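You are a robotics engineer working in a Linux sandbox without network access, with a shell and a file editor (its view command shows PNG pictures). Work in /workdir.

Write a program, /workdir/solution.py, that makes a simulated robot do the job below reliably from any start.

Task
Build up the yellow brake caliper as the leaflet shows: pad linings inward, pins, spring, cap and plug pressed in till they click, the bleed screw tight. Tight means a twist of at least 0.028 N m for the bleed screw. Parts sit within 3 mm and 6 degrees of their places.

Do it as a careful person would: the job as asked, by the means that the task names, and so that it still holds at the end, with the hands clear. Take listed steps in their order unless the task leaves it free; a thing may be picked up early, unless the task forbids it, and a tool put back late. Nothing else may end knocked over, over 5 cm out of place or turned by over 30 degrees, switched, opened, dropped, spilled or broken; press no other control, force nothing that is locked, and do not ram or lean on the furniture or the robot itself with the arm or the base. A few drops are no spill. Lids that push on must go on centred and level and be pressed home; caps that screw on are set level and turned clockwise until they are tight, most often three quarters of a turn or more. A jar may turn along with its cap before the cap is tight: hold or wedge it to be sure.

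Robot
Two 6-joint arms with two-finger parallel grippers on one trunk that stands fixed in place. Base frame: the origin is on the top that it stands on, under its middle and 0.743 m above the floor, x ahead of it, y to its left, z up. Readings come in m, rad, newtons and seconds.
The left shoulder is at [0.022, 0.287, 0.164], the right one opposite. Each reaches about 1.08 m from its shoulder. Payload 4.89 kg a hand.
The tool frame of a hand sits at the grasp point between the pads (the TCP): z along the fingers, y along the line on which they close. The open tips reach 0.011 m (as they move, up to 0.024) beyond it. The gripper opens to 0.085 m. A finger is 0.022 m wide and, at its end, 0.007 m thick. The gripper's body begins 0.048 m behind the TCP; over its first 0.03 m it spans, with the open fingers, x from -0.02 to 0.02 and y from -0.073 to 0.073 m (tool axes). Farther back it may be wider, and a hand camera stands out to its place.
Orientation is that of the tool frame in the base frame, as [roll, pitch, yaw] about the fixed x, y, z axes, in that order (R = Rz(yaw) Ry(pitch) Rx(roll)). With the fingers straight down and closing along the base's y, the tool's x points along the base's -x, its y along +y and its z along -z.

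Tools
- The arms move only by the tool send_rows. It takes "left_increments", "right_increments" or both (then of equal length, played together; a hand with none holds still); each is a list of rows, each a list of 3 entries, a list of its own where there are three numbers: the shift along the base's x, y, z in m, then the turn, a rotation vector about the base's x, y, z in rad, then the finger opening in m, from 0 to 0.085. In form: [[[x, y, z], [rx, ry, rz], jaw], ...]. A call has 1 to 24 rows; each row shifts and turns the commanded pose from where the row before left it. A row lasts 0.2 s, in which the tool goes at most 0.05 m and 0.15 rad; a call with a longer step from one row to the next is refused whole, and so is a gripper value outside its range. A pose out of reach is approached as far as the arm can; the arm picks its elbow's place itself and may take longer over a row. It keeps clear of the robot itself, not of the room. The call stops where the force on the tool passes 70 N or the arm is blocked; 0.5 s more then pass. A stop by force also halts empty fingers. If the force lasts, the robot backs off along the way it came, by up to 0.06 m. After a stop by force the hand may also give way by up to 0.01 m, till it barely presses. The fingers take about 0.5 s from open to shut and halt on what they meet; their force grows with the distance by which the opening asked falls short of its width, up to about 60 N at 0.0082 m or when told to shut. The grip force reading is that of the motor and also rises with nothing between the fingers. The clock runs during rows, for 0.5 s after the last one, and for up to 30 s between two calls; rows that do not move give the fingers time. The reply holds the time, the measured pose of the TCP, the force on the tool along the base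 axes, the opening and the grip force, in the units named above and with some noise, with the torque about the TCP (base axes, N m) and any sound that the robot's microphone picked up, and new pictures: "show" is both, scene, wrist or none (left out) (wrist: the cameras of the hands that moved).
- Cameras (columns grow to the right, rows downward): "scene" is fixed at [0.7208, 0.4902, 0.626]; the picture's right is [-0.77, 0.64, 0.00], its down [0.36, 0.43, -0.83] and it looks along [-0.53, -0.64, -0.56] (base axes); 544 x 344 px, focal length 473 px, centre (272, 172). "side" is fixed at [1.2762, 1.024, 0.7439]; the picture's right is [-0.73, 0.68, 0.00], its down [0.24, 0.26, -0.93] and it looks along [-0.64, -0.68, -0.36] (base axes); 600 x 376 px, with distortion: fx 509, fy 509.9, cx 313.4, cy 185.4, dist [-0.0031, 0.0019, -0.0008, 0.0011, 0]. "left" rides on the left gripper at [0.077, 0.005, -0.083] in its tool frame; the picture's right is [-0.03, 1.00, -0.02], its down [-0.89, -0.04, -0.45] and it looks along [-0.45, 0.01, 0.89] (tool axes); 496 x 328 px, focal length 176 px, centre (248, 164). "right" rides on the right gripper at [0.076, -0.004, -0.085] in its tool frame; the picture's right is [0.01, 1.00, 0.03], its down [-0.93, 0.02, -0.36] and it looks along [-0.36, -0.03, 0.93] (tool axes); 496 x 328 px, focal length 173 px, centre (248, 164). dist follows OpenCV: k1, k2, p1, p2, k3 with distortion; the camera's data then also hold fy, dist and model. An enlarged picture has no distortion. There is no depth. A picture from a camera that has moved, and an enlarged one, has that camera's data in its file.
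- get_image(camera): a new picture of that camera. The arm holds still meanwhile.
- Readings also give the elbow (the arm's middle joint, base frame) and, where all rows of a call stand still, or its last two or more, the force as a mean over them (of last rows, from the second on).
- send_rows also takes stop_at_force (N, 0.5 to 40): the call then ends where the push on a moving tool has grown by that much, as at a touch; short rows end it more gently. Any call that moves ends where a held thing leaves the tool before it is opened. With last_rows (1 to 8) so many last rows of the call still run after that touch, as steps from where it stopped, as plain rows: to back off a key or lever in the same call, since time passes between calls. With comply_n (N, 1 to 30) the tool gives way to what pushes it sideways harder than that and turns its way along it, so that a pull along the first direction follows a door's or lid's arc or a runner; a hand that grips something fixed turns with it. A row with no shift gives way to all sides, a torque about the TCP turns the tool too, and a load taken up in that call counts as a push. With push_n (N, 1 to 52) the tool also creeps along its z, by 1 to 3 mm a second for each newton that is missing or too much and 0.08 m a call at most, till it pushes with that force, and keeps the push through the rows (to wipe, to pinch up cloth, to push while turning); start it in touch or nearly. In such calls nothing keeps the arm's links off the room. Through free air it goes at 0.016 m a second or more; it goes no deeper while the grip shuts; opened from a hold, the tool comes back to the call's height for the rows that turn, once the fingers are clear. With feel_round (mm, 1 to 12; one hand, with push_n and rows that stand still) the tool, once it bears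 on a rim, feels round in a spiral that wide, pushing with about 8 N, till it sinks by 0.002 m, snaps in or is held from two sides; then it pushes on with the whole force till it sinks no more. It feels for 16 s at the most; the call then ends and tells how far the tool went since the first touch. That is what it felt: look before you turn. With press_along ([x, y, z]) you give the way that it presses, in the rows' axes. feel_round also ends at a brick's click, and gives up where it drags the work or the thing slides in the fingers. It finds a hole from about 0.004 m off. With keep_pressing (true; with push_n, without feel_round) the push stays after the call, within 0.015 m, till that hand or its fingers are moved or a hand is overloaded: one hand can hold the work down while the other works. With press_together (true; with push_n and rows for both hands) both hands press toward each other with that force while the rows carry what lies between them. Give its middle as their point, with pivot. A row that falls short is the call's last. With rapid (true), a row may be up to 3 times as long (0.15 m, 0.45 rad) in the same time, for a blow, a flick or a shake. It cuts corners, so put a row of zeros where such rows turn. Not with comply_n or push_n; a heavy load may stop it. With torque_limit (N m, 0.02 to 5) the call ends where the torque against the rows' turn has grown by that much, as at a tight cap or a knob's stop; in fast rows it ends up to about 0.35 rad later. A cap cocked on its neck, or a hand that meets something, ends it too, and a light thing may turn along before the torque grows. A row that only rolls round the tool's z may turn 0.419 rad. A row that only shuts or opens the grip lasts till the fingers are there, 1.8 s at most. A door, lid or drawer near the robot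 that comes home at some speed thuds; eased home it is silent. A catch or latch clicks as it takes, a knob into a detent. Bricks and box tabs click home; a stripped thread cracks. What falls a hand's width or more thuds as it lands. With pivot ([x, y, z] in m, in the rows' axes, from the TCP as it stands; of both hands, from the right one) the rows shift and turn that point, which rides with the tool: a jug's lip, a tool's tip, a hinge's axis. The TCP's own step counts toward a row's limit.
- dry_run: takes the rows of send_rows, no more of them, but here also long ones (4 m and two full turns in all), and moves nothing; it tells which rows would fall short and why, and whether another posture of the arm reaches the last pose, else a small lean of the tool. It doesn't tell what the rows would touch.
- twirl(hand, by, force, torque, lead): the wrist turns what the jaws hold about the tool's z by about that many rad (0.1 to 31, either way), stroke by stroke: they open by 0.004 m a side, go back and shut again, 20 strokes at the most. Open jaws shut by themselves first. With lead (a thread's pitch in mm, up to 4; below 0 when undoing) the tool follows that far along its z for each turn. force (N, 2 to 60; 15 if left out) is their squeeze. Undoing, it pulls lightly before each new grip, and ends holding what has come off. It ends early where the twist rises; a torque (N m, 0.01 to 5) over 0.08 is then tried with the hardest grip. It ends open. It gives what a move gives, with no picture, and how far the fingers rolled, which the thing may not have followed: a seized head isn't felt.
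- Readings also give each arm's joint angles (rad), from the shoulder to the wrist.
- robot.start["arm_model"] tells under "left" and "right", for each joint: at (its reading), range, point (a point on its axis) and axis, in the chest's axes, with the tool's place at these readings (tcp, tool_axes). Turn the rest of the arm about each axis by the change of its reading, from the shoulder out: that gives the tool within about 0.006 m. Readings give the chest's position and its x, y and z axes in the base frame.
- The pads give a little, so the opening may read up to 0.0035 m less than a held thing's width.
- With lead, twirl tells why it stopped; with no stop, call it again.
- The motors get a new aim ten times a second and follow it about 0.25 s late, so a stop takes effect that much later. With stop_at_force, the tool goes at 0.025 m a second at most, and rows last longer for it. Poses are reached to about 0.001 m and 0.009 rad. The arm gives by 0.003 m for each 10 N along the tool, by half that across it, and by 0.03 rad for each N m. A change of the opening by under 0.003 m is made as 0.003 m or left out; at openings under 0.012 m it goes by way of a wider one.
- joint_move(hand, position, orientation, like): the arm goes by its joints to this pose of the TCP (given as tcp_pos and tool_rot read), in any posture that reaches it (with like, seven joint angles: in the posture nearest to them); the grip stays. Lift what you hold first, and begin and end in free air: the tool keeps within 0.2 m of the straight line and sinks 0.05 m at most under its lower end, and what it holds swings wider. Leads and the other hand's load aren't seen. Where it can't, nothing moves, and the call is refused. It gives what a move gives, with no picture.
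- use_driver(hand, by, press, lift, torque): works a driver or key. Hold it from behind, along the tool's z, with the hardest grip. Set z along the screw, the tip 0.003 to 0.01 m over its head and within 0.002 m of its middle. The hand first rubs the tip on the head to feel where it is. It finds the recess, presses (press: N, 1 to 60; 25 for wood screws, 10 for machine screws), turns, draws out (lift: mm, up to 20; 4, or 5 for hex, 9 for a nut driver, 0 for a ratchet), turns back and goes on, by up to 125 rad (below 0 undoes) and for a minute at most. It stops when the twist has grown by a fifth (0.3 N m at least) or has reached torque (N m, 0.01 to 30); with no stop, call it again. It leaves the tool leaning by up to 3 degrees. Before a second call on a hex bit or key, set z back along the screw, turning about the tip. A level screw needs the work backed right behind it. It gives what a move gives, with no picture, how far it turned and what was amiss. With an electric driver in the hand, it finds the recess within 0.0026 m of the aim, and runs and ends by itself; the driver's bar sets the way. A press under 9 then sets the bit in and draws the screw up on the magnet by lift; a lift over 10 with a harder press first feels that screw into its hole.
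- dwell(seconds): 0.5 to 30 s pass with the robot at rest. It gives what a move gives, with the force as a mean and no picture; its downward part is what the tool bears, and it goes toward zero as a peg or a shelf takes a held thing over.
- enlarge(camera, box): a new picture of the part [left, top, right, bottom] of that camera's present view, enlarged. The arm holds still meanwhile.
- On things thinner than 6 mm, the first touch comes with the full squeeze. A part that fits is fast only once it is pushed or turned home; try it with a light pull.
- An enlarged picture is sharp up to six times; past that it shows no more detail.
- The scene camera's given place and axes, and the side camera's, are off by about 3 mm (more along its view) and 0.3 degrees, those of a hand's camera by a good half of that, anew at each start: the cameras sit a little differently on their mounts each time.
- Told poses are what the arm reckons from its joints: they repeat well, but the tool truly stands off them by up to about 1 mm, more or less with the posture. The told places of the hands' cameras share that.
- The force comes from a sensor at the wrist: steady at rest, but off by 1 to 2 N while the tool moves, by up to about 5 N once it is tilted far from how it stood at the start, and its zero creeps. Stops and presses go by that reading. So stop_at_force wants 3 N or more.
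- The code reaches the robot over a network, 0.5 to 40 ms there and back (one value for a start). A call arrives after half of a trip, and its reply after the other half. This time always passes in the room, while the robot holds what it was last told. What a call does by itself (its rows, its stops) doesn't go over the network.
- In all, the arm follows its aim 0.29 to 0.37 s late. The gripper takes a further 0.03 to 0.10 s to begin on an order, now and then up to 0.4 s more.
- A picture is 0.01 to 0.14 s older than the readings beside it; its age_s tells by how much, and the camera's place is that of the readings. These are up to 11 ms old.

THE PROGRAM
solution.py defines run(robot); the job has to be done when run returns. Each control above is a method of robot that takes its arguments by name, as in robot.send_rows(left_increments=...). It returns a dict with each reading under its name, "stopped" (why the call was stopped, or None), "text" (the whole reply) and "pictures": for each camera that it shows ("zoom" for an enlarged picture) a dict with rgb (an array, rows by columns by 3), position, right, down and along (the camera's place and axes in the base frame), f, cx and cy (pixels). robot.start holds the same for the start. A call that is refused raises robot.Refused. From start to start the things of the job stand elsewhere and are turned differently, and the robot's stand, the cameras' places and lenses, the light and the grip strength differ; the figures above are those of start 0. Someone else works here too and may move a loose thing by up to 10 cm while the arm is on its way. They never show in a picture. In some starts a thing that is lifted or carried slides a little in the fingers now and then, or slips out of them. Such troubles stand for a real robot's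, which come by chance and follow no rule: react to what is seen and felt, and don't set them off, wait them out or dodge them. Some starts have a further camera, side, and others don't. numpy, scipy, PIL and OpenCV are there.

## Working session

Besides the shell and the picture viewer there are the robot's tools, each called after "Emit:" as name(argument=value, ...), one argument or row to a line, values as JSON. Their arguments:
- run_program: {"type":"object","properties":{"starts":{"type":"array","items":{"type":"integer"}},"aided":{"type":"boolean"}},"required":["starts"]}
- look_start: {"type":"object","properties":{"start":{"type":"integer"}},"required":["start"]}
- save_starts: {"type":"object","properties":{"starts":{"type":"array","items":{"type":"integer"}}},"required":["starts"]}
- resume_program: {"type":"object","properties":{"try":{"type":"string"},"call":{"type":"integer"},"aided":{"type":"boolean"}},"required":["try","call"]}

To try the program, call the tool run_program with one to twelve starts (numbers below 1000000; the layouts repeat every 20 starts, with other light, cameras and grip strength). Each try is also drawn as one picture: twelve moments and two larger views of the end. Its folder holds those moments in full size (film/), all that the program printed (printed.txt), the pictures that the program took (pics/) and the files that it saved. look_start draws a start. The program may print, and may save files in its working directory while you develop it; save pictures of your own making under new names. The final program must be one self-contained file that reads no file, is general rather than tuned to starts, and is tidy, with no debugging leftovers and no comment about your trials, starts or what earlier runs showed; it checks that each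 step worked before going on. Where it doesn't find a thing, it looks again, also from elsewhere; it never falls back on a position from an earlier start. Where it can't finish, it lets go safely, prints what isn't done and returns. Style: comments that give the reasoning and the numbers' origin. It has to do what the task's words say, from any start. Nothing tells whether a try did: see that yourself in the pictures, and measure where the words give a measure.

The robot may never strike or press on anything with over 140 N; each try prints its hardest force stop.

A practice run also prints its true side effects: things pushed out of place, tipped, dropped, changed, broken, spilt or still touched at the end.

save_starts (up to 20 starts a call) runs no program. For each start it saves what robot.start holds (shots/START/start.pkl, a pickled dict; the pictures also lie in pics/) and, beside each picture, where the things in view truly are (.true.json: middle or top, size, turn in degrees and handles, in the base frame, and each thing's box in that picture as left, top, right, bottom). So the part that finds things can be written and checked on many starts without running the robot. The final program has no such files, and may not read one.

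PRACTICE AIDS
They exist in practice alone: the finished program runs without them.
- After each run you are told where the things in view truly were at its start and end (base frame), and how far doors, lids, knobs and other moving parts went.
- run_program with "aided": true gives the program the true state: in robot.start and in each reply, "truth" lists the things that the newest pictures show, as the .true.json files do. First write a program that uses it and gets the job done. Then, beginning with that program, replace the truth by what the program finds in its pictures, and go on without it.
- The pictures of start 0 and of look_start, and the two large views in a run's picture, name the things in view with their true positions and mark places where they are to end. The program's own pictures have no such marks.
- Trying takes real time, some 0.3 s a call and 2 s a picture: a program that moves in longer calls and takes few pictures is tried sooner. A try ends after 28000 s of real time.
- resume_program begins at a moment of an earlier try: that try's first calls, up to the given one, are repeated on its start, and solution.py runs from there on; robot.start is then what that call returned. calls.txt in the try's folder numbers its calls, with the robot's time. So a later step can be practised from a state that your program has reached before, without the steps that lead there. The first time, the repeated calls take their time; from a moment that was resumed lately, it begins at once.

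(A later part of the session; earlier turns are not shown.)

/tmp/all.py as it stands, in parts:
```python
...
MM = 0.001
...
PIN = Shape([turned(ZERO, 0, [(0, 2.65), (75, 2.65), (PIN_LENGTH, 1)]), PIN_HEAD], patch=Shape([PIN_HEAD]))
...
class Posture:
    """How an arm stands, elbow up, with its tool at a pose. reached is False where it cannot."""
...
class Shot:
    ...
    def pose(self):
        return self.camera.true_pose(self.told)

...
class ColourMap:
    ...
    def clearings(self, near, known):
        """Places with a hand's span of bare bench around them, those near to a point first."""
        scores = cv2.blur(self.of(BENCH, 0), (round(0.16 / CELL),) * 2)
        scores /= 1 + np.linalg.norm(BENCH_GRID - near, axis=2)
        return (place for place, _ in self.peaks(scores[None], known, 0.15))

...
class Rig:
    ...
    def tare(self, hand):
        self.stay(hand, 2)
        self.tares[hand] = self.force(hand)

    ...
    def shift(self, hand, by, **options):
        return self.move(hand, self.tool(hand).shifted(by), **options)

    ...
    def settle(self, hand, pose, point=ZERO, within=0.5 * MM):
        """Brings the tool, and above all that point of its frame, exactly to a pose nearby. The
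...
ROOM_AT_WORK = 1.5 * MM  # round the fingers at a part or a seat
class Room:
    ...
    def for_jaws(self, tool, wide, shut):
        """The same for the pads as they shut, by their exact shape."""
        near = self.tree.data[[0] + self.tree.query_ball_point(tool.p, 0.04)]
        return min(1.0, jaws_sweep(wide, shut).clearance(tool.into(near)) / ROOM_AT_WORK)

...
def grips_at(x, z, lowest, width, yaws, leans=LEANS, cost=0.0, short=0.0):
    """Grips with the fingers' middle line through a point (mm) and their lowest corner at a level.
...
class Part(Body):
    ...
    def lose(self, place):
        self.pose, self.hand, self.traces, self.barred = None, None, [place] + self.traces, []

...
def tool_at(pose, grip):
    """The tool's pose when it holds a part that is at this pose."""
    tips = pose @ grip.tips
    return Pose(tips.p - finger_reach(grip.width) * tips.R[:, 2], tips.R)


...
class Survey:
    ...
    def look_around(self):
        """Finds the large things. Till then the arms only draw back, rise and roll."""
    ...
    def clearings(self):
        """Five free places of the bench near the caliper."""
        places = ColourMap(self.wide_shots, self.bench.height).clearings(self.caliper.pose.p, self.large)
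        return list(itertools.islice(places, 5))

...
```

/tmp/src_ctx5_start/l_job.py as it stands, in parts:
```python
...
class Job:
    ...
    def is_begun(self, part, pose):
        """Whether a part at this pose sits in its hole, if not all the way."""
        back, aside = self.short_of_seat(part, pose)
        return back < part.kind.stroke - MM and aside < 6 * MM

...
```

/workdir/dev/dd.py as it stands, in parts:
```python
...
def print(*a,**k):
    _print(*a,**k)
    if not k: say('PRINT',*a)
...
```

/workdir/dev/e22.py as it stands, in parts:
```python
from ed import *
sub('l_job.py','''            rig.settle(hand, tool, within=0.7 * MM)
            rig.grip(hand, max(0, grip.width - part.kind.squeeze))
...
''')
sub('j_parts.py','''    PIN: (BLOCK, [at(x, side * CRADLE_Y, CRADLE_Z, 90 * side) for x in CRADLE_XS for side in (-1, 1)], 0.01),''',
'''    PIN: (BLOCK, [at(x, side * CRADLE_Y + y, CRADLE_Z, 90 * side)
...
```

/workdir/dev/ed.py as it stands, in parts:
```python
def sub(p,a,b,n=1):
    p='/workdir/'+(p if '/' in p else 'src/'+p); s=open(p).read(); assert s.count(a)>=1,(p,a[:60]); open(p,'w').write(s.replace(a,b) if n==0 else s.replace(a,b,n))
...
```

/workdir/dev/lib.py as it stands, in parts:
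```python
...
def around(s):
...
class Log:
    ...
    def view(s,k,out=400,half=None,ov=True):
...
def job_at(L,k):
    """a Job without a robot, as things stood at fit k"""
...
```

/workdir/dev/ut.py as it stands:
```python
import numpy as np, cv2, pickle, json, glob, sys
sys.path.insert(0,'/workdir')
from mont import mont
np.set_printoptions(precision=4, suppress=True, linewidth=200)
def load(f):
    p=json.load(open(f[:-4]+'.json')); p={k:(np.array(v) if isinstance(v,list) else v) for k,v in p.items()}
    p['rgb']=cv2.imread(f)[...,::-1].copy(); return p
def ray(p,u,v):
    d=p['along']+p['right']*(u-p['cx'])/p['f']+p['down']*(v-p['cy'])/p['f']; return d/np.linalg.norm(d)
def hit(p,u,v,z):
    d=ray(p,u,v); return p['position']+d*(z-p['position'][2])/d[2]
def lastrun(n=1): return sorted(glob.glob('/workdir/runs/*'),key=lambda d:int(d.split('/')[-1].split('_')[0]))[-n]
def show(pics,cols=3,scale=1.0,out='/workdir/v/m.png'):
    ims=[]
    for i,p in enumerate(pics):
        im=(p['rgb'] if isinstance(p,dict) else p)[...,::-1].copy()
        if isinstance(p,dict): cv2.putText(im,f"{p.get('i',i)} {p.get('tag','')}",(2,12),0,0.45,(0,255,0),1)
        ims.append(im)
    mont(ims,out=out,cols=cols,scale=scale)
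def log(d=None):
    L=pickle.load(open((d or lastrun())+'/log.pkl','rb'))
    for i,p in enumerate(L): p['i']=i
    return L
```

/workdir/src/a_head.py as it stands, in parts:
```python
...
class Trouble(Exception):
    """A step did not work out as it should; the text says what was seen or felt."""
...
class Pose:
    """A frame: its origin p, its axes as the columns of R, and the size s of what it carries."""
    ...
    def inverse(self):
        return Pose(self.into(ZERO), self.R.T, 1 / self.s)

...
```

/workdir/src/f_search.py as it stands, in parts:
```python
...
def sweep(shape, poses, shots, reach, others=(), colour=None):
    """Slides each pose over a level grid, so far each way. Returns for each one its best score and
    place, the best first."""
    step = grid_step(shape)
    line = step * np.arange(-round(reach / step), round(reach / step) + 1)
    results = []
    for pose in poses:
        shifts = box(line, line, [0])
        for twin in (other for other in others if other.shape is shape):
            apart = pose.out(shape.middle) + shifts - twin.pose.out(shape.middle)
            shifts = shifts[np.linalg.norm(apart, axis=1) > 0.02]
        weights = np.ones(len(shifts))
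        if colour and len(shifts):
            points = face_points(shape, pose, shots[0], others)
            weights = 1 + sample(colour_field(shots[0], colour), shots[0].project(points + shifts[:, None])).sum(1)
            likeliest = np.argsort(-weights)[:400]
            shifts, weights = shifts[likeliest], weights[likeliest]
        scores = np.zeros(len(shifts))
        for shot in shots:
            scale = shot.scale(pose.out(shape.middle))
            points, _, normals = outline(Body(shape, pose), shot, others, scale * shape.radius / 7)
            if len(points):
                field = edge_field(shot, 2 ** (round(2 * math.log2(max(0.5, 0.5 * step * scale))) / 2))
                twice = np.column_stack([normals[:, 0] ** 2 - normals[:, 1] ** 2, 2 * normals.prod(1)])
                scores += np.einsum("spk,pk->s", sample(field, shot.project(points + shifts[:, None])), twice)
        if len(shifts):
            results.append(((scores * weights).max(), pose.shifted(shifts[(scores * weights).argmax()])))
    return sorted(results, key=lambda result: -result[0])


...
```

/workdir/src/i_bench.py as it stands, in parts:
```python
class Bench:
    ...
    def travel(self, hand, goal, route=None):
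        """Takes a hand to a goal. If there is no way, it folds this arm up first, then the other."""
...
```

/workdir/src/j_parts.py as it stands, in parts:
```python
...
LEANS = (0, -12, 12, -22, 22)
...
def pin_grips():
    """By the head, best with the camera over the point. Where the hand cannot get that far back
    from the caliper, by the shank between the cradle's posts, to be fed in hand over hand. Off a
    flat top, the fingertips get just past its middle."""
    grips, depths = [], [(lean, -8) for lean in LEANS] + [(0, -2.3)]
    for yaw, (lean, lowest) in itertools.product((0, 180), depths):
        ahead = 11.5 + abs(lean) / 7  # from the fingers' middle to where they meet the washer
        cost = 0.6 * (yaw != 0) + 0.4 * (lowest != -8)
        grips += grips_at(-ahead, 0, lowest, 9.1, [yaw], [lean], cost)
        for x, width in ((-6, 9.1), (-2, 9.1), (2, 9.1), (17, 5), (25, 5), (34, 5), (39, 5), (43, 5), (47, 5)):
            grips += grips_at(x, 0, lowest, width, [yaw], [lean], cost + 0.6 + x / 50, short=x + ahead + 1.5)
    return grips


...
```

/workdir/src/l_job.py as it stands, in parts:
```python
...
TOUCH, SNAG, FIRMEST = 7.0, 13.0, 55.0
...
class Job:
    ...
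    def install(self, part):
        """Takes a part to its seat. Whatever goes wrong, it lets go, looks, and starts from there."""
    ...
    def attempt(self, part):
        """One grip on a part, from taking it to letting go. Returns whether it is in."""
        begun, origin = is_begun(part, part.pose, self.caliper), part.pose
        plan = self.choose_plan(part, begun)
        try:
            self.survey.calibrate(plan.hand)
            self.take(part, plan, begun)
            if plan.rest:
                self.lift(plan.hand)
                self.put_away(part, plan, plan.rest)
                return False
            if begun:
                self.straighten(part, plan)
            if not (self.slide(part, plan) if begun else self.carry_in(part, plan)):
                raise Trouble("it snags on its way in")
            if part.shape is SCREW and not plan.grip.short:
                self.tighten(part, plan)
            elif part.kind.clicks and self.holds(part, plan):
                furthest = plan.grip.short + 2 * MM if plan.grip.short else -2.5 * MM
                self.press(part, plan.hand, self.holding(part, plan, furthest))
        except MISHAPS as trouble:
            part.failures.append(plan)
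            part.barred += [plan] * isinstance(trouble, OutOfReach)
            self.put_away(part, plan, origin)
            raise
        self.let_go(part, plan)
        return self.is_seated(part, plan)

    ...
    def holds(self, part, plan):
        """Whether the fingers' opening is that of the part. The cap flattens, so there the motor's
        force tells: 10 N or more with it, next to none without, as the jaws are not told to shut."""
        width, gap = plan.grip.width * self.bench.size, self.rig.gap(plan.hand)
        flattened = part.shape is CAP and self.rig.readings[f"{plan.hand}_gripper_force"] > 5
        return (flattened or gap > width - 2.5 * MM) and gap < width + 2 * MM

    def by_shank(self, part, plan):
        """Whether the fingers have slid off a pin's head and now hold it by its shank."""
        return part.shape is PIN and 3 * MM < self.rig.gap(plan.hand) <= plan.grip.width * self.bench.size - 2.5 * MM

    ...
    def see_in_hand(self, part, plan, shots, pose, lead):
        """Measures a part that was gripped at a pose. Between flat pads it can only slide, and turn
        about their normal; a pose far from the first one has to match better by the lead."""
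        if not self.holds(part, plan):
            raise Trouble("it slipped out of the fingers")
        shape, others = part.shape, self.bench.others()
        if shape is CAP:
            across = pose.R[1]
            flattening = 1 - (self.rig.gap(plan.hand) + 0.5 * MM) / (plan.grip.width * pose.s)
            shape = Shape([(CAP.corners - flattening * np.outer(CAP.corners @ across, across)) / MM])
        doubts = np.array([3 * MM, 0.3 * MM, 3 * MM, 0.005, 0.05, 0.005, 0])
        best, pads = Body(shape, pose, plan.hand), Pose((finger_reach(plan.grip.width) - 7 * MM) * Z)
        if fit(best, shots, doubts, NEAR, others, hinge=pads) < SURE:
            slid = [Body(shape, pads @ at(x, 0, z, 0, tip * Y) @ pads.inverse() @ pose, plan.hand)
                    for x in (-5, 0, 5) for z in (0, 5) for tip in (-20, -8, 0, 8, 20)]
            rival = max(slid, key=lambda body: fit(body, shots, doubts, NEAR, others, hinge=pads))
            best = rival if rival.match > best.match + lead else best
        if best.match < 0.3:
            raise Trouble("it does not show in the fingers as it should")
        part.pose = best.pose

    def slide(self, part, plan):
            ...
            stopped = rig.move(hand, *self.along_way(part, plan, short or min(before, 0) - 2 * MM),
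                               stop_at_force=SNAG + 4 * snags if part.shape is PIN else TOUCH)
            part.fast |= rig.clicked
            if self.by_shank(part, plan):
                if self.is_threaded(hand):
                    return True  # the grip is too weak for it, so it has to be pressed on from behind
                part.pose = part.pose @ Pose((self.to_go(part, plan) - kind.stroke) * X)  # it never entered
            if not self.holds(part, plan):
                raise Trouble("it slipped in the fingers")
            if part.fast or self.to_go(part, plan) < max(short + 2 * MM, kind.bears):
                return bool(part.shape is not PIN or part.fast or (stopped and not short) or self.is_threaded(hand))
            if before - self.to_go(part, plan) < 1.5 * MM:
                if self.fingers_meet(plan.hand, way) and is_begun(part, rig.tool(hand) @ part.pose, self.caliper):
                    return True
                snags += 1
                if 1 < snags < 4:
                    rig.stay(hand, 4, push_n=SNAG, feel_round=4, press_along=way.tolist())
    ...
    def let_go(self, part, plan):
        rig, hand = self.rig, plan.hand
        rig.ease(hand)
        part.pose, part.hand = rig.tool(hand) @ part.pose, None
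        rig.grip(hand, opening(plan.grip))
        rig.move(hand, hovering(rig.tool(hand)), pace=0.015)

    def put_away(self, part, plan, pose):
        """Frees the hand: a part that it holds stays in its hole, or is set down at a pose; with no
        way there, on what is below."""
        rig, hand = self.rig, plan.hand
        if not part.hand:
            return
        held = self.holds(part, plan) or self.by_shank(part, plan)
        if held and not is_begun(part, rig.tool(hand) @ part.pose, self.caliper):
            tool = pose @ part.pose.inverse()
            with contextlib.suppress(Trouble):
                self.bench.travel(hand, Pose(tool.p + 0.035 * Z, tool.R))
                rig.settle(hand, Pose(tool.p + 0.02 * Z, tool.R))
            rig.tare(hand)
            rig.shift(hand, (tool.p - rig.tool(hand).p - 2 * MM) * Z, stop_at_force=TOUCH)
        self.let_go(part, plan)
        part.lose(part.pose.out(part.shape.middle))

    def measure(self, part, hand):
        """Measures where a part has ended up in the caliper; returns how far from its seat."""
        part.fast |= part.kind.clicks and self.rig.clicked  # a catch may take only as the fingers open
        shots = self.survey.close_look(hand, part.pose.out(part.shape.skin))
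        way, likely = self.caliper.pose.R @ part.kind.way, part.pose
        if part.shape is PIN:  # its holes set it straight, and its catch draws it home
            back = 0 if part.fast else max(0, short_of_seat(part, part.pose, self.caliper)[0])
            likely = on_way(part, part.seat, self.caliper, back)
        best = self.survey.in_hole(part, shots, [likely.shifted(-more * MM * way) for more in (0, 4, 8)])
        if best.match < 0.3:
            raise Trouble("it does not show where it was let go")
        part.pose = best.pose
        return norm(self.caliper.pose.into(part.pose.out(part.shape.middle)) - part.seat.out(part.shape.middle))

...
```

View /workdir/v/m.png

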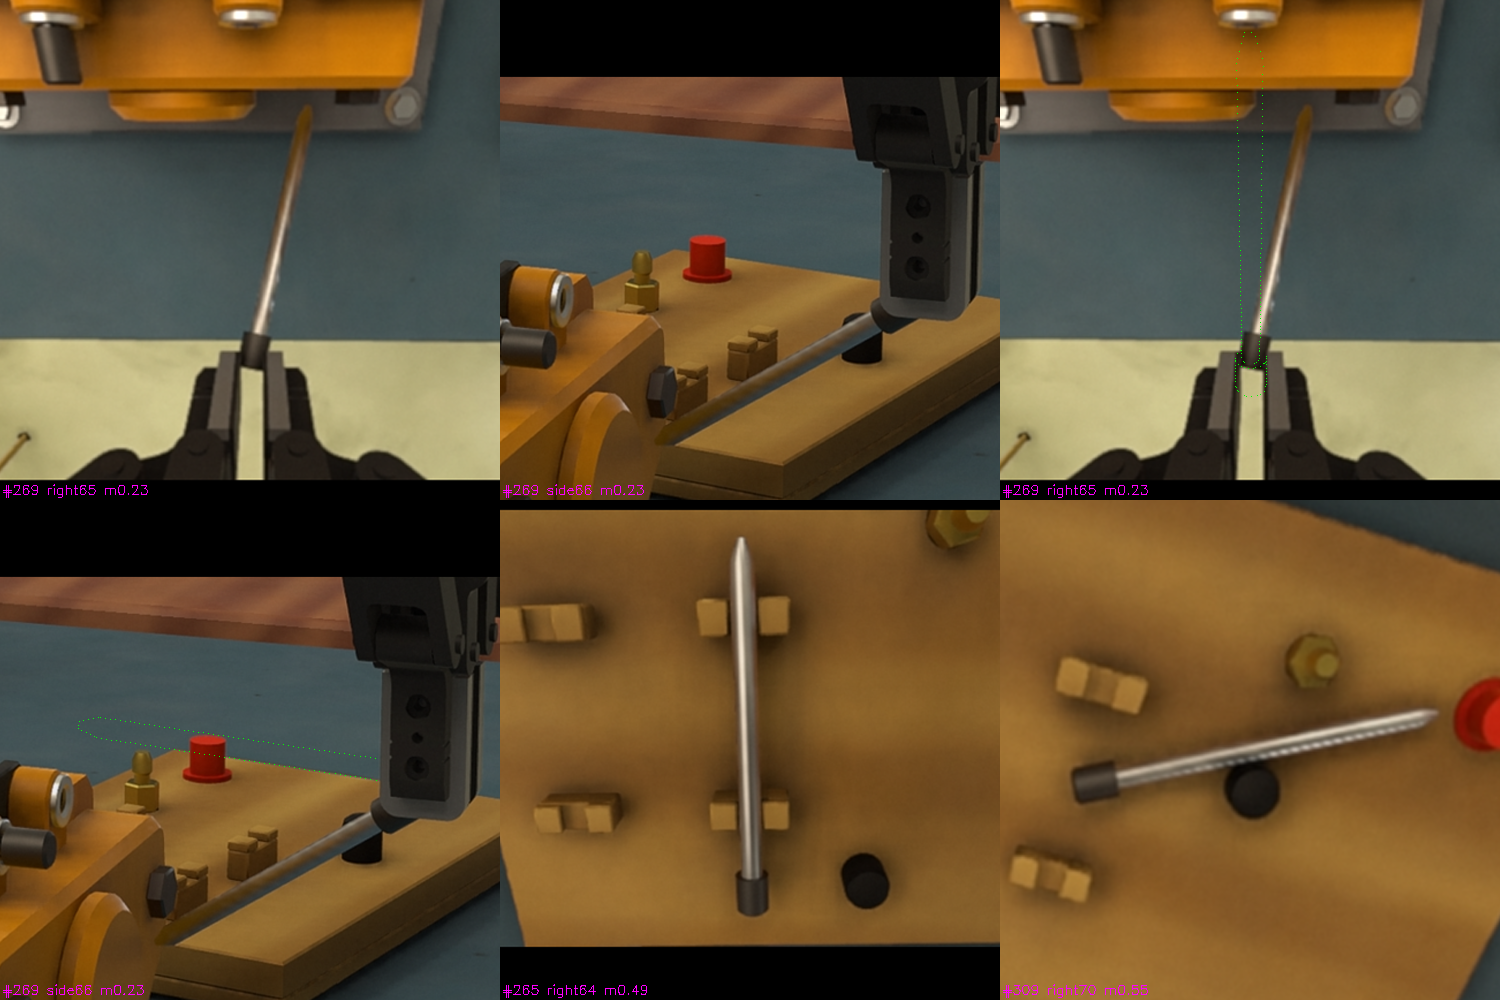

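```bash
cd /workdir && sed -n 80,120p dev/lib.py; cat src/h_room.py | head -45; sed -n 122,158p src/c_models.py; sed -n 28,44p src/d_arm.py; sed -n 1,26p src/i_bench.py; awk '/PLAN first pin/{f=1} /PLAN second pin/{f=0} f' runs/062_start348/trace.txt | grep -v "lambda\|settle" | cut -c1-170 | head -50
```

```text
    J.survey.calibrated=set(HANDS)
    part=next((p for p in J.parts if p.shape is b.shape and not p.pose),None)
    return J,part,b
# ---------------------------------------------------------------------------------------------
# Getting about: room for the arms, and ways through it
# ---------------------------------------------------------------------------------------------

ROOM_WANTED = 0.02       # round the arms, and round the fingers while they travel
ROOM_AT_WORK = 1.5 * MM  # round the fingers at a part or a seat


class Room:
    """The free space between things, the bench top, the mast and the other arm's balls."""

    def __init__(self, things, bench, balls):
        self.tree = cKDTree(np.vstack([9 * Z] + [thing.pose.out(points) for thing in things
                                                 for points in (thing.shape.skin, thing.shape.corners)]))
        self.bench, self.balls = bench, np.vstack([MAST, balls])

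    def gaps(self, balls):
        to_things = self.tree.query(balls[:, :3], distance_upper_bound=0.12)[0]
        return np.minimum(np.minimum(to_things, balls[:, 2] - self.bench) - balls[:, 3],
                          gaps_between(balls, self.balls))

    def around(self, posture, jaw, at_fingers=ROOM_WANTED):
        """1 if the arm has all the room wanted, 0 if it touches."""
        if not posture.reached:
            return -9.0
        balls = hand_balls(round(jaw, 3))
        wanted = np.interp(balls[:, 2], [-0.09, -0.02], [ROOM_WANTED, at_fingers])
        shoulder, upper_arm, *rest = posture.arm
        hand = posture.carried(balls)
        hand_gaps = np.minimum(self.gaps(hand), gaps_between(hand, np.vstack([shoulder, upper_arm])))
        return min(1.0, (hand_gaps / wanted).min(), self.gaps(np.vstack([upper_arm, *rest])).min() / ROOM_WANTED)

    def for_jaws(self, tool, wide, shut):
        """The same for the pads as they shut, by their exact shape."""
        near = self.tree.data[[0] + self.tree.query_ball_point(tool.p, 0.04)]
        return min(1.0, jaws_sweep(wide, shut).clearance(tool.into(near)) / ROOM_AT_WORK)

    def along(self, hand, path, jaw, load):
        """The room at each pose of a path: for the arm, and for its load (balls in the tool frame)."""
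        postures = [Posture(hand, pose) for pose in path]
        return np.array([(self.around(posture, jaw),
                          self.gaps(posture.carried(load)).min(initial=ROOM_WANTED) / ROOM_WANTED)
                         for posture in postures])

    def way(self, hand, start, goal, jaw, load, reaches):
CORNER_X, CORNER_RADIUS = 6.05, 4.95  # the fingertips' rounded corners


def finger_reach(gap):
    """How far the fingertips stand beyond the TCP: the linkage swings them out as they shut."""
    return MM * np.interp(gap / MM, [0, 10, 20, 30, 40, 50, 60, 70, 85.3],
                          [24.2, 24.33, 24.0, 23.4, 22.3, 20.8, 18.8, 16.2, 10.96])


def finger_outline(gap):
    tip = finger_reach(gap) / MM
    return mirrored([(11, tip - 37.5)] + [
        (CORNER_X + CORNER_RADIUS * math.cos(a), tip - CORNER_RADIUS * (1 - math.sin(a)))
        for a in np.linspace(0, math.pi / 2, 6)])


def jaws_sweep(wide, shut):
    """The space in the tool frame that the two pads pass through as they shut."""
    return Shape([prism(finger_outline(shut), (side * shut / MM / 2, side * (wide / MM / 2 + 6.62)))
                  for side in (-1, 1)])


def gripper_shape(gap):
    """The gripper in the tool frame. Only the two pads are measured; the linkage just hides."""
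    half, tip, outline = gap / MM / 2 * 1.004, finger_reach(gap) / MM, finger_outline(gap)
    solids, blinds = [], [box((-32, 32), (-40, 40), (-130, -66))]
    for side in (-1, 1):
        solids += [prism(outline, (side * (half + a), side * (half + b)))
                   for a, b in ((0, 1.56), (1.56, 6.62))]
        knuckle = box((-15, 15), (side * (half + 1), side * (half + 22)), (tip - 60, tip - 39))
        blinds += [box((-8.5, 8.5), (side * (half + 6.8), side * (half + 16)), (tip - 40, tip - 5)),
                   np.vstack([knuckle, box((-21, 21), (side * 5, side * 72), (-90, -62))])]
    return Shape(solids, blinds=blinds, patch=Shape(solids))




@functools.lru_cache(maxsize=None)
def hand_balls(gap):
    """In the tool frame: the camera with its bracket and the gripper's body, then the fingers."""
    half, tip = gap / MM / 2, finger_reach(gap) / MM
    body = [(85, 0, -97, 28), (55, 0, -120, 20), (-20, 0, -115, 20), (0, 0, -100, 38)]
    finger = [(0, 30, -75, 28), (0, 46 + half / 5, -55, 20), (0, half + 22, tip - 60, 18),
              (0, half + 12, tip - 40, 14), (0, half + 7, tip - 25, 10)]
    finger += [(x * side, half + y, tip - z, radius) for side in (-1, 1)
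               for x, y, z, radius in ((4, 7, 12, 7), (6, 3.3, 4, 3.5))]
    return MM * np.array(body + finger + [(x, -y, z, radius) for x, y, z, radius in finger])


class Posture:
    """How an arm stands, elbow up, with its tool at a pose. reached is False where it cannot."""

class Bench:
    """What stands where, and the arms' moves among it."""

    def __init__(self, rig):
        self.rig = rig
        self.things = []
        self.height, self.size = 0.0, 1.0  # of the bench top, and of the job's things
        self.busy = HANDS[1]               # the hand that was last at work

    def others(self, *but):
        """The things whose places are known and that no hand holds."""
        return [thing for thing in self.things if thing.pose and not thing.hand and thing not in but]

    def balls(self, hand, tool, first_limb=0):
        posture = Posture(hand, tool)
        return np.vstack([*posture.arm[first_limb:], posture.carried(hand_balls(WIDE_OPEN))])

    def room(self, hand, but=None, alone=False):
        """The room for an arm. With alone, only the shoulder of the other one counts. The leaflet's
        ends are seen from afar, to some 25 mm, so it counts as that much longer."""
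        other, things = (OTHER[hand], self.rig.tool(OTHER[hand])), self.others(but)
        things += [Body(LEAFLET, thing.pose @ Pose(x * X)) for thing in things if thing.shape is LEAFLET
                   for x in (-0.025, 0.025)]
        return Room(things, self.height, Posture(*other).arm[0] if alone else self.balls(*other))

    def route(self, hand, goal):
 131.6 PLAN first pin right   lean 0 cost 0.00 short 0.000 [[0.52, 0.65, 0.05, 0.79], [0.21, 0.52, 0.11, 0.29]]
 131.6  way right [ 0.69  0.72  0.19 -0.89] [0.52 0.65 0.1  0.79] room [1. 1.] top 0.18 n 15
 142.1 take travel r 15  [562.4, 18.4, 98.4] F [-0.2, 0.2, -0.2] gap 18.8 0.0 
 142.1  fit#156 match_among PIN [550.2, 23.1, 32.6] [0.0, -0.0, 163.5] s1.038 d[-0.6, 0.1, -0.0] m0.49 n224 ['ri56']
 142.1  fit#157 match_among PIN [550.2, 23.1, 32.6] [0.0, -0.0, 163.5] s1.038 d[-0.6, 0.1, -0.0] m0.49 n224 ['ri56']
 144.9 attempt take r 1 {'stop_at_force': 7.0} [562.4, 20.0, 48.8] F [0.4, -0.2, 0.8] gap 18.8 0.1 
 151.8 shut_on grip r 1  [562.0, 19.1, 48.9] F [0.2, -0.2, -0.0] gap 9.7 64.5 
 152.7 shut_on grip r 1  [562.0, 19.1, 48.9] F [0.2, -0.2, -0.0] gap 9.7 64.6 
 154.3 carry_in lift r 5  [562.1, 19.6, 83.6] F [0.2, 0.0, -0.6] gap 9.7 64.6 
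 154.3  way right [0.52 0.65 0.08 0.81] [0.16 0.6  0.15 0.25] room [1.   0.98] top 0.18 n 13
 157.8 carry_in travel r 13  [629.6, -189.5, 147.0] F [0.0, 0.0, 0.2] gap 9.2 64.1 
 159.1 attempt carry_in r 1 {'stop_at_force': 7.0} [629.6, -189.4, 130.7] F [0.2, 0.1, -0.4] gap 9.2 64.4 
 159.1  fit#158 close_look CALIPER [492.1, -154.1, -0.2] [0.1, -0.1, 85.3] s1.038 d[-0.1, 0.0, -0.0] m0.61 n1003 ['ri57']
 159.1  fit#159 close_look CALIPER [492.5, -154.3, -0.0] [0.1, -0.1, 85.3] s1.038 d[0.4, -0.2, 0.1] m0.55 n1418 ['si58']
 159.1  fit#160 see_in_hand PIN [11.6, -0.1, 18.2] [180.0, 0.7, -0.1] s1.038 d[-0.9, -0.1, 2.0] m0.39 n343 ['ri57', 'si58']
 163.4 attempt carry_in r 1 {'stop_at_force': 7.0} [629.3, -189.5, 116.3] F [0.5, 0.5, -0.5] gap 9.2 64.6 
 170.3 slide tare r 2  [628.6, -188.7, 116.6] F [0.2, 0.0, -0.3] gap 9.2 63.8 
 171.5 carry_in slide r 17 {'stop_at_force': 13.0} [626.1, -189.5, 117.5] F [0.7, -0.1, 0.3] gap 9.2 63.9 {'stopped': "stopped in row 3 (right hand): the force on the too
 172.6 carry_in slide r 17 {'stop_at_force': 13.0} [625.9, -189.8, 117.6] F [1.0, -0.3, -0.1] gap 9.2 64.3 {'stopped': "stopped in row 3 (right hand): the force on the to
 173.8 carry_in slide r 17 {'stop_at_force': 17.0} [626.2, -189.5, 117.3] F [0.3, 0.0, 0.2] gap 9.2 64.1 {'stopped': "stopped in row 3 (right hand): the force on the tool
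 191.0 carry_in slide r 4 {'push_n': 13.0, 'feel_round': 4, 'press_along': [-0.9966358633741725, 0.08195155290344544, 0.000948057556917789]} [622.8, -186.5, 120.6] F [8.1
 191.8 slide ease r 1  [623.0, -186.1, 120.4] F [3.5, -0.8, -1.2] gap 9.7 64.1 
 193.0 carry_in slide r 16 {'stop_at_force': 21.0} [622.6, -186.6, 121.6] F [0.5, -0.1, -0.1] gap 9.7 64.1 {'stopped': "stopped in row 3 (right hand): the force on the to
 210.3 carry_in slide r 4 {'push_n': 13.0, 'feel_round': 4, 'press_along': [-0.9966358633741725, 0.08195155290344544, 0.000948057556917789]} [622.4, -187.8, 122.4] F [8.1
 211.1 slide ease r 1  [622.8, -188.1, 121.5] F [3.9, 0.6, -1.6] gap 9.7 64.3 
 212.4 carry_in slide r 16 {'stop_at_force': 25.0} [621.3, -188.4, 124.0] F [1.6, -0.6, 0.4] gap 9.7 64.3 {'stopped': "stopped in row 4 (right hand): the force on the too
 213.5 attempt carry_in r 2  [628.9, -188.4, 122.0] F [0.3, 0.4, -0.5] gap 9.7 64.2 
 214.6 attempt carry_in r 1 {'stop_at_force': 7.0} [632.7, -189.8, 132.8] F [-0.2, 0.3, -0.6] gap 9.7 64.2 
 214.6  fit#191 close_look CALIPER [492.4, -154.2, -0.2] [0.1, -0.1, 85.3] s1.038 d[0.3, -0.0, -0.0] m0.64 n1046 ['ri59']
 214.6  fit#192 close_look CALIPER [492.6, -154.6, 0.0] [0.1, -0.1, 85.3] s1.038 d[0.2, -0.4, 0.2] m0.56 n1414 ['si60']
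 214.6  fit#193 see_in_hand PIN [11.7, 0.1, 17.3] [180.0, 1.0, -0.0] s1.038 d[-0.7, 0.1, 1.0] m0.25 n358 ['ri59', 'si60']
 219.1 attempt carry_in r 1 {'stop_at_force': 7.0} [635.0, -189.5, 116.1] F [0.3, -0.1, 0.0] gap 9.7 63.9 
 223.5 slide tare r 2  [635.1, -189.6, 117.1] F [-0.1, 0.0, 0.0] gap 9.7 65.0 
 226.2 carry_in slide r 18 {'stop_at_force': 13.0} [590.7, -186.1, 116.6] F [-4.1, 0.5, -0.2] gap 9.7 64.4 {'stopped': "stopped in row 11 (right hand): the force on the t
 228.7 attempt press r 2 {'stop_at_force': 35} [550.4, -182.7, 115.5] F [14.2, 0.3, -5.6] gap 9.7 64.5 
 229.6 attempt press r 1  [548.3, -182.7, 115.4] F [13.2, 0.0, -6.3] gap 9.7 64.4 
 230.4 attempt press r 1  [546.4, -182.3, 115.4] F [15.6, -2.1, -4.0] gap 9.7 65.2 {'heard': 'snap'}
 231.2 press ease r 1  [546.4, -182.3, 115.1] F [4.7, -0.3, 0.2] gap 9.7 64.6 
 232.7 let_go grip r 1  [546.4, -182.2, 115.0] F [0.5, 0.2, -0.2] gap 18.8 0.0 
 234.1 attempt let_go r 4  [551.9, -182.8, 164.1] F [0.1, -0.3, 0.1] gap 18.8 0.4 
 234.1  fit#224 close_look CALIPER [492.3, -153.9, -0.1] [0.1, -0.1, 85.3] s1.038 d[-0.1, 0.2, 0.1] m0.68 n1342 ['ri61']
 234.1  fit#225 close_look CALIPER [492.9, -153.4, 0.4] [0.1, -0.1, 85.3] s1.038 d[0.6, 0.5, 0.5] m0.74 n1545 ['sc62']
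 234.1  fit#226 close_look CALIPER [492.6, -154.7, 0.0] [0.1, -0.1, 85.3] s1.038 d[0.3, -0.7, 0.2] m0.61 n2177 ['si63']
 234.1 MEASURE first pin fast [-0.  -0.4  0.3] 0.2
```

```bash
cd /workdir/dev && python - <<'EOF'
from lib import *
L=Log('062_start348')
J,part,b=job_at(L,309)
print([(type(t).__name__,getattr(t,'name',''),(t.pose.p*1000).round()) for t in J.bench.things if t.pose])
part.pose=b.pose
room=J.bench.room('right',but=part,alone=True)
for spare in (10,6,4):
  print('spare',spare)
  for x,w in [(-11.5,9.1),(-6,9.1),(-2,9.1),(2,9.1),(5,9.1),(13,5),(17,5),(25,5),(47,5),(55,5),(62,5),(70,5)]:
    out=[]
    for g in grips_at(x,0,-2.3,w,[0,180],[0]):
        t=tool_at(part.pose,g); op=g.width+spare*MM
        out.append((round(room.around(Posture('right',t),op,ROOM_AT_WORK),2),round(room.for_jaws(t,op,g.width),2)))
    print(x,out)
R=L.view(160,500,ov=False)+L.view(193,500,ov=False)
show(R,4,0.75)
EOF
```

```text
[('Body', '', array([ 492., -154.,   -0.])), ('Body', '', array([279., -22.,   2.])), ('Body', '', array([530., 105.,   0.])), ('Body', '', array([ 483., -389.,   -0.])), ('Part', 'back pad', array([ 517., -157.,  107.])), ('Part', 'front pad', array([ 469., -152.,  107.])), ('Part', 'second pin', array([ 532., -181.,   99.])), ('Part', 'bleed screw', array([494., 141.,  40.])), ('Part', 'inlet plug', array([508., 189.,  33.])), ('Part', 'dust cap', array([578., 101.,  34.]))]
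spare 10
-11.5 [(np.float64(-1.81), np.float64(0.73)), (np.float64(-1.81), np.float64(0.73))]
-6 [(np.float64(-2.08), np.float64(0.53)), (np.float64(-2.08), np.float64(0.53))]
-2 [(np.float64(-3.71), np.float64(-0.84)), (np.float64(-3.71), np.float64(-0.84))]
2 [(np.float64(-3.72), np.float64(-1.17)), (np.float64(-3.72), np.float64(-1.17))]
5 [(np.float64(-4.1), np.float64(-1.17)), (np.float64(-4.1), np.float64(-1.17))]
13 [(np.float64(-3.39), np.float64(0.2)), (np.float64(-3.39), np.float64(0.2))]
17 [(np.float64(-1.09), np.float64(0.2)), (np.float64(-1.09), np.float64(0.2))]
25 [(1.0, 1.0), (1.0, 1.0)]
47 [(np.float64(-4.32), np.float64(-1.11)), (np.float64(-4.32), np.float64(-1.11))]
55 [(np.float64(-4.29), np.float64(-1.11)), (np.float64(-4.29), np.float64(-1.11))]
62 [(np.float64(-1.28), np.float64(-1.11)), (np.float64(-1.28), np.float64(-1.11))]
70 [(np.float64(0.8), np.float64(0.3)), (np.float64(0.8), np.float64(0.3))]
spare 6
-11.5 [(np.float64(-0.58), 1.0), (np.float64(-0.58), 1.0)]
-6 [(np.float64(-1.49), np.float64(0.84)), (np.float64(-1.49), np.float64(0.84))]
-2 [(np.float64(-2.59), np.float64(0.16)), (np.float64(-2.59), np.float64(0.16))]
2 [(np.float64(-3.83), np.float64(0.16)), (np.float64(-3.83), np.float64(0.16))]
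5 [(np.float64(-3.57), np.float64(0.16)), (np.float64(-3.57), np.float64(0.16))]
13 [(np.float64(-2.88), 1.0), (np.float64(-2.88), 1.0)]
17 [(np.float64(-0.47), 1.0), (np.float64(-0.47), 1.0)]
25 [(1.0, 1.0), (1.0, 1.0)]
47 [(np.float64(-3.03), np.float64(0.23)), (np.float64(-3.03), np.float64(0.23))]
55 [(np.float64(-3.03), np.float64(0.23)), (np.float64(-3.03), np.float64(0.23))]
62 [(np.float64(-0.55), np.float64(0.23)), (np.float64(-0.55), np.float64(0.23))]
70 [(np.float64(0.61), np.float64(0.3)), (np.float64(0.61), np.float64(0.3))]
spare 4
-11.5 [(np.float64(0.05), 1.0), (np.float64(0.05), 1.0)]
-6 [(np.float64(-1.04), 1.0), (np.float64(-1.04), 1.0)]
-2 [(np.float64(-1.95), np.float64(0.83)), (np.float64(-1.95), np.float64(0.83))]
2 [(np.float64(-3.4), np.float64(0.83)), (np.float64(-3.4), np.float64(0.83))]
5 [(np.float64(-3.42), np.float64(0.83)), (np.float64(-3.42), np.float64(0.83))]
13 [(np.float64(-2.36), 1.0), (np.float64(-2.36), 1.0)]
17 [(np.float64(-0.22), 1.0), (np.float64(-0.22), 1.0)]
25 [(1.0, 1.0), (1.0, 1.0)]
47 [(np.float64(-2.37), np.float64(0.74)), (np.float64(-2.37), np.float64(0.74))]
55 [(np.float64(-2.37), np.float64(0.6)), (np.float64(-2.37), np.float64(0.6))]
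62 [(np.float64(-0.31), np.float64(0.46)), (np.float64(-0.31), np.float64(0.46))]
70 [(np.float64(0.66), np.float64(0.3)), (np.float64(0.66), np.float64(0.3))]
```

View /workdir/v/m.png

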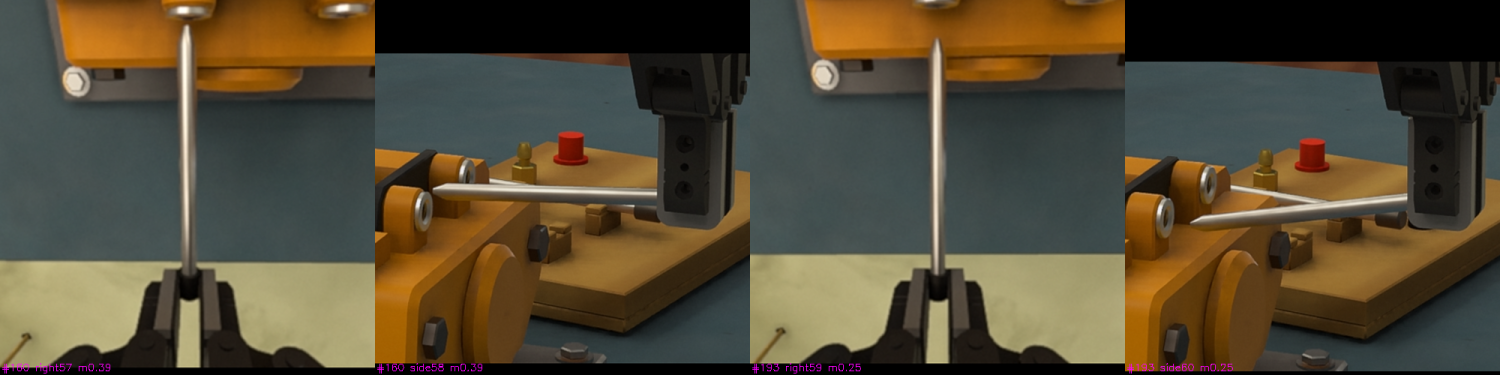

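```bash
cd /workdir && ls -d runs/04[4-9]_* runs/05[0-6]_* runs/06[02]_* | wc -l; cat runs/04[4-9]_*/printed.txt runs/05[0-6]_*/printed.txt runs/06[02]_*/printed.txt | grep -v "^real" | sed 's/stopped in row [0-9]* ([a-z]* hand)://; s/first //; s/second //; s/back //; s/front //' | cut -c1-90 | sort | uniq -c | sort -rn | head -40; grep -l "does not show in the fingers" runs/0[3-6]*/printed.txt; sed -n 255,334p src/k_survey.py; sed -n 76,95p src/f_search.py; sed -n 20,46p src/a_head.py
```

```text
144
     52 pad: neither hand has room to take it
     21 pin: neither hand has room to take it
     17 spring: neither hand has room to take it
     17 pin: it is no longer where it was seen
     15 spring: it is no longer where it was seen
     15 FAILED the pad could not be put in
     14 spring: it was not found
     13 pad: it is no longer where it was seen
     12 pad: it was not found
     10 pad:  the held thing left the tool; the commanded pose is now the measured one
      9 pin:  the held thing left the tool; the commanded pose is now the measured one
      8 pin: it was not found
      8 pin: it slipped out of the fingers
      7 pin: the fingers missed it
      4 spring:  the held thing left the tool; the commanded pose is now the measured one
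      4 pin: the fingers met its head for its shank, or its shank for its head
      4 pad: the fingers missed it
      4 FAILED the spring is not in after 7 attempts
      4 FAILED the pin is not in after 7 attempts
      4 FAILED the pin could not be put in
      4 FAILED the pad is not in after 7 attempts
      3 spring: the fingers missed it
      3 spring: DROP 4/10 [ 0.315 -0.184  0.174]
      3 pin: the fingers met something on their way down
      3 pin: the fingers met its head for its shank, so it is further in
      3 pin: it snags on its way in
      3 pin: DROP 1/13 [0.372 0.158 0.085]
      3 dust cap: it is no longer where it was seen
      3 FAILED the spring could not be put in
      2 spring: DROP 8/18 [ 0.326 -0.303  0.24 ]
      2 spring: DROP 2/13 [ 0.353 -0.315  0.143]
      2 pad: DROP 7/11 [ 0.379 -0.178  0.239]
      2 pad: DROP 5/11 [ 0.428 -0.14   0.189]
      2 pad: DROP 5/11 [ 0.428 -0.139  0.189]
      2 pad: DROP 2/12 [ 0.455 -0.428  0.174]
      2 dust cap: the fingers missed it
      2 Stopped: the pin could not be put in. Not fitted: second pin, spring, bleed screw, inlet p
      2 Stopped: the pin could not be put in. Not fitted: first pin, pin, spring, bleed screw, inl
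      2 Stopped: the pad could not be put in. Not fitted: front pad, pin, pin, spring, bleed screw
      1 spring: it slipped out of the fingers
runs/037_start69/printed.txt
runs/062_start348/printed.txt
            for part in riders:
                part.pose = holder.pose @ before.inverse() @ part.pose

    def places_for(self, part):
        """Where to look: where it last was, in its holder, where its colour shows, round the caliper."""
        yield from part.traces[:2]
        yield from (holder.pose.p for holder in self.large if holder.shape is HOMES.get(part.shape, [None])[0])
        yield from (place + 0.13 * way for place in part.traces[:1] for way in (X, -X, Y, -Y))
        self.wide_shots += [self.rig.shot(name) for name in (*HANDS, "scene")]
        since_moved = self.wide_shots[-3:] if part.traces else self.wide_shots
        specks = ColourMap(since_moved, self.bench.height).specks(part.kind.colour, self.large)
        yield from itertools.islice(filter(self.is_near, itertools.islice(specks, 20)), 3)
        yield from (self.caliper.pose.out((x, y, 0)) for x in (-0.2, 0.2, 0, -0.4, 0.4) for y in (0.12, -0.08))

    def find(self, part):
        """Looks for a part from above, place after place, till it is sure or has looked everywhere."""
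        seen, found = [], [Body(part.shape, None)]
        for place in self.places_for(part):
            place = place * (1, 1, 0) + self.bench.height * Z
            under_leaflet = LEAFLET.clearance(self.leaflet.pose.into([place])) < 0.01
            if under_leaflet or any(norm(place - other) < 0.04 for other in seen):
                continue
            seen.append(place)
            for shot in self.bench.look_at(place, 0.12):
                for holder in (self.block, self.rack):
                    if norm(holder.pose.p - place) < 0.2:
                        self.follow(holder, [shot])
                        self.sort_out(holder, [shot])
                if part.pose:
                    return
                if part.traces and norm(self.caliper.pose.p - place) < 0.12:
                    seated = (self.caliper.pose @ part.seat).out(part.shape.skin)
                    found.append(self.in_hole(part, self.close_look(shot.camera.name, seated, part.kind.stroke)))
                if found[-1].match < PLAIN:
                    found.append(self.spot(part, shot))
            # Two fair matches at one place count for as much as a plain one.
            fair = [body.pose.p for body in found if body.match > (LIKELY + SURE) / 2]
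            if found[-1].match > PLAIN or any(norm(a - b) < 3 * MM for a, b in itertools.combinations(fair, 2)):
                break
        best = max(found, key=lambda body: body.match)
        if best.match < LIKELY:
            raise DeadEnd("it was not found")
        part.pose = best.pose

    def tell_ends(self, cap):
        """Settles which way round the cap lies. Its ends have the same outline, but the open one is
        half as bright in the middle as on its rim, or less; the closed one is even."""
        shots = self.rig.close_ups([self.bench.busy], cap.pose.out(CAP.skin), 8 * MM)
        if not shots or abs(unit(cap.pose.into(shots[0].pose.p))[2]) < 0.45:
            self.bench.look_at(cap.pose.out(0.16 * Z), 0.05)
            shots = self.rig.close_ups([self.bench.busy], cap.pose.out(CAP.skin), 8 * MM)
        if shots and self.confirm(cap, shots):
            shot, top_shows = shots[0], cap.pose.into(shots[0].pose.p)[2] > 0
            end = ZERO if top_shows else -CAP_LENGTH * Z
            rings = (cap.pose.out(MM * circle(end, 2, radius)) for radius in (2.4, 5.2))
            middle, rim = (np.median(sample(shot.smooth(0.7)[0], shot.project(ring))) for ring in rings)
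            if (middle < 0.7 * rim) == top_shows:
                cap.pose = cap.pose @ at(0, 0, -CAP_LENGTH, 0, 180 * Y)

    def clearings(self):
        """Five free places of the bench near the caliper."""
        places = ColourMap(self.wide_shots, self.bench.height).clearings(self.caliper.pose.p, self.large)
        return list(itertools.islice(places, 5))

    def close_look(self, hand, points, margin=0.025):
        """Close-ups near the caliper, from the hand and the fixed cameras. An arm's told pose is off
        by up to 1 mm, so the caliper is measured anew by its camera, and the others are tied to that."""
        caliper, fixed = self.caliper, [name for name in self.rig.cameras if name not in HANDS]
        covers = [thing for thing in self.bench.things if thing.pose and thing is not caliper]
        shots = self.rig.close_ups([hand], points, max(margin, 0.025))
        if hand in self.calibrated:
            fit(caliper, shots, doubt(0.7 * MM, 0.1 * MM, 0, 0.001), FINE, covers)
        for shot in self.rig.close_ups(fixed, points, max(margin, 0.025), [self.leaflet]):
            gauge = Body(CALIPER, caliper.pose)
            if fit(gauge, [shot], doubt(1.5 * MM, 1.5 * MM), NEAR[1:], covers) > LIKELY:
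                shot.told = shot.told.shifted(caliper.pose.p - gauge.pose.p)
                shots.append(shot)
        return shots


        scores = cv2.GaussianBlur(share * (1 - bench / 2), (0, 0), 1.5) - cv2.blur(share, around)
        scores *= cv2.blur(bench, around) * ~on_a_foot(BENCH_GRID)
        return (place for place, _ in self.peaks(scores[None], known, 0.06))

    def clearings(self, near, known):
        """Places with a hand's span of bare bench around them, those near to a point first."""
        scores = cv2.blur(self.of(BENCH, 0), (round(0.16 / CELL),) * 2)
        scores /= 1 + np.linalg.norm(BENCH_GRID - near, axis=2)
        return (place for place, _ in self.peaks(scores[None], known, 0.15))

    def peaks(self, scores, known, apart):
        """The places and layers of a stack of maps that score best where no known thing stands."""
        for thing in known:
            local = thing.pose.into(BENCH_GRID)[..., :2]
            scores[:, np.all(np.abs(local) < thing.shape.corners[:, :2].max(0) + 0.01, 2)] = 0
        while True:
            layer, row, column = np.unravel_index(scores.argmax(), scores.shape)
            yield BENCH_GRID[row, column] + self.bench * Z, layer
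            scores[:, np.linalg.norm(BENCH_GRID - BENCH_GRID[row, column], axis=2) < apart] = 0

OTHER = {"left": "right", "right": "left"}


class Trouble(Exception):
    """A step did not work out as it should; the text says what was seen or felt."""


class OutOfReach(Trouble):
    """An arm cannot get to where it is wanted. Nothing has been touched."""


class Misjudged(Trouble):
    """A part sits otherwise than it seemed to. Its pose has been put right by what was felt."""


class DeadEnd(Trouble):
    """A part is not to be seen, or not to be got at. Only a second look may change that."""


# A picture that shows too little of a thing can also leave the arithmetic with nothing to work on.
MISHAPS = (Trouble, ValueError, IndexError)


# ---------------------------------------------------------------------------------------------
# Poses
# ---------------------------------------------------------------------------------------------
```

```bash
cd /workdir/dev && python - <<'EOF'
from ed import sub
sub('a_head.py','''class DeadEnd(Trouble):''','''class Askew(Trouble):
    """A part has slid so far in the fingers that it is not known how it sits."""


class DeadEnd(Trouble):''')
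sub('l_job.py','''            raise Trouble("it does not show in the fingers as it should")''','''            raise Askew("it does not show in the fingers as it should")''')
sub('l_job.py','''                raise Trouble("it slipped in the fingers")''','''                raise Askew("it slipped in the fingers")''')
sub('l_job.py','''            self.put_away(part, plan, origin)
            raise''','''            # A pin that hangs askew would miss its cradle and fall among the posts: it goes on the open bench.
            places = self.survey.clearings() if part.shape is PIN and isinstance(trouble, Askew) else []
            self.put_away(part, plan, *(Pose(place + 4 * MM * Z, origin.R, origin.s) for place in places), origin)
            raise''')
sub('l_job.py','''    def put_away(self, part, plan, pose):
        """Frees the hand: a part that it holds stays in its hole, or is set down at a pose; with no
        way there, on what is below."""''','''    def put_away(self, part, plan, *poses):
        """Frees the hand: a part that it holds stays in its hole, or is set down at the first of some
        poses that there is a way to; with none, on what is below."""''')
sub('l_job.py','''            tool = pose @ part.pose.inverse()
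            with contextlib.suppress(Trouble):
                self.bench.travel(hand, Pose(tool.p + 0.035 * Z, tool.R))
                rig.settle(hand, Pose(tool.p + 0.02 * Z, tool.R))
''','''            for pose in poses:
                tool = pose @ part.pose.inverse()
                with contextlib.suppress(Trouble):
                    self.bench.travel(hand, Pose(tool.p + 0.035 * Z, tool.R))
                    rig.settle(hand, Pose(tool.p + 0.02 * Z, tool.R))
                    break
''')
sub('j_parts.py','''    flat top, the fingertips get just past its middle."""
    grips, depths = [], [(lean, -8) for lean in LEANS] + [(0, -2.3)]
''','''    flat top, the fingertips get just past its middle. Near its point, only to lay it elsewhere."""
    grips = [grip for x in (55, 62, 68, 74) for grip in grips_at(x, 0, -2.3, 5, (0, 180), [0], 2.0, math.inf)]
    depths = [(lean, -8) for lean in LEANS] + [(0, -2.3)]
''')
EOF
cd .. && ./mk.sh && python dev/lint.py; awk 'length>120' src/*.py; sed -n 26,45p src/i_bench.py; ./mk.sh debug.py
```

```text
2369 solution.py
undefined []
unused [] []
    def route(self, hand, goal):
        """The poses that take a hand, with what it holds, through free air to a goal, or None."""
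        loads = [thing.pose.out(thing.shape.skin[::12]) for thing in self.things if thing.hand == hand]
        load = np.insert(np.vstack([np.zeros((0, 3))] + loads), 3, 4 * MM, axis=1)
        return self.room(hand).way(hand, self.rig.tool(hand), goal, self.rig.jaws[hand], load, self.rig.reaches)

    def travel(self, hand, goal, route=None):
        """Takes a hand to a goal. If there is no way, it folds this arm up first, then the other."""
        route = route or self.route(hand, goal)
        for folding in (hand, OTHER[hand]):
            if not route:
                self.fold(folding)
                route = self.route(hand, goal)
        if not route:
            raise OutOfReach(f"the {hand} arm has no free way to {goal.p.round(3)}")
        stopped = self.rig.move(hand, *route)
        if stopped:
            raise Trouble(stopped)

    def swings(self, hand):
2435 solution.py
```

```bash
cd /workdir/dev && python - <<'EOF'
from ed import sub
s=open('../src/l_job.py').read()
a=s.index('    def put_away('); b=s.index('    def measure(')
s=s[:a]+'''    def put_away(self, part, plan, *poses):
        """Frees the hand: a part that it holds stays in its hole, or is set down at the first of some
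        poses that there is a way to; with none, on what is below."""
        rig, hand = self.rig, plan.hand

        def is_carried():
            held = self.holds(part, plan) or self.by_shank(part, plan)
            return held and not is_begun(part, rig.tool(hand) @ part.pose, self.caliper)

        if not part.hand:
            return
        for tool in (pose @ part.pose.inverse() for pose in poses):
            with contextlib.suppress(Trouble):
                if is_carried():
                    self.bench.travel(hand, Pose(tool.p + 0.035 * Z, tool.R))
                    rig.settle(hand, Pose(tool.p + 0.02 * Z, tool.R))
                break
        if is_carried():
            rig.tare(hand)
            rig.shift(hand, (tool.p - rig.tool(hand).p - 2 * MM) * Z, stop_at_force=TOUCH)
        self.let_go(part, plan)
        part.lose(part.pose.out(part.shape.middle))

'''+s[b:]
open('../src/l_job.py','w').write(s)
sub('l_job.py','places = self.survey.clearings() if','places = self.survey.clearings()[:3] if')
sub('l_job.py','place + 4 * MM * Z, origin.R','place + 8 * MM * Z, origin.R')
EOF
cat > askew.py <<'EOF'
# development: the first pin is declared askew once; stops after the pins
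_sih=Job.see_in_hand; _ONCE=[]
def _see(self,part,plan,shots,pose,lead):
    if part.shape is PIN and not _ONCE:
        _ONCE.append(1); raise Askew('FORCED askew')
    return _sih(self,part,plan,shots,pose,lead)
Job.see_in_hand=_see
def _build(self):
    self.survey.look_around()
    for part in self.parts[:3]:
        self.install(part); self.done.append(part)
Job.build=_build
EOF
cd .. && ./mk.sh && python dev/lint.py; awk 'length>120' src/*.py; ./mk.sh debug.py askew.py
```

```text
2373 solution.py
undefined []
unused [] []
2452 solution.py
```

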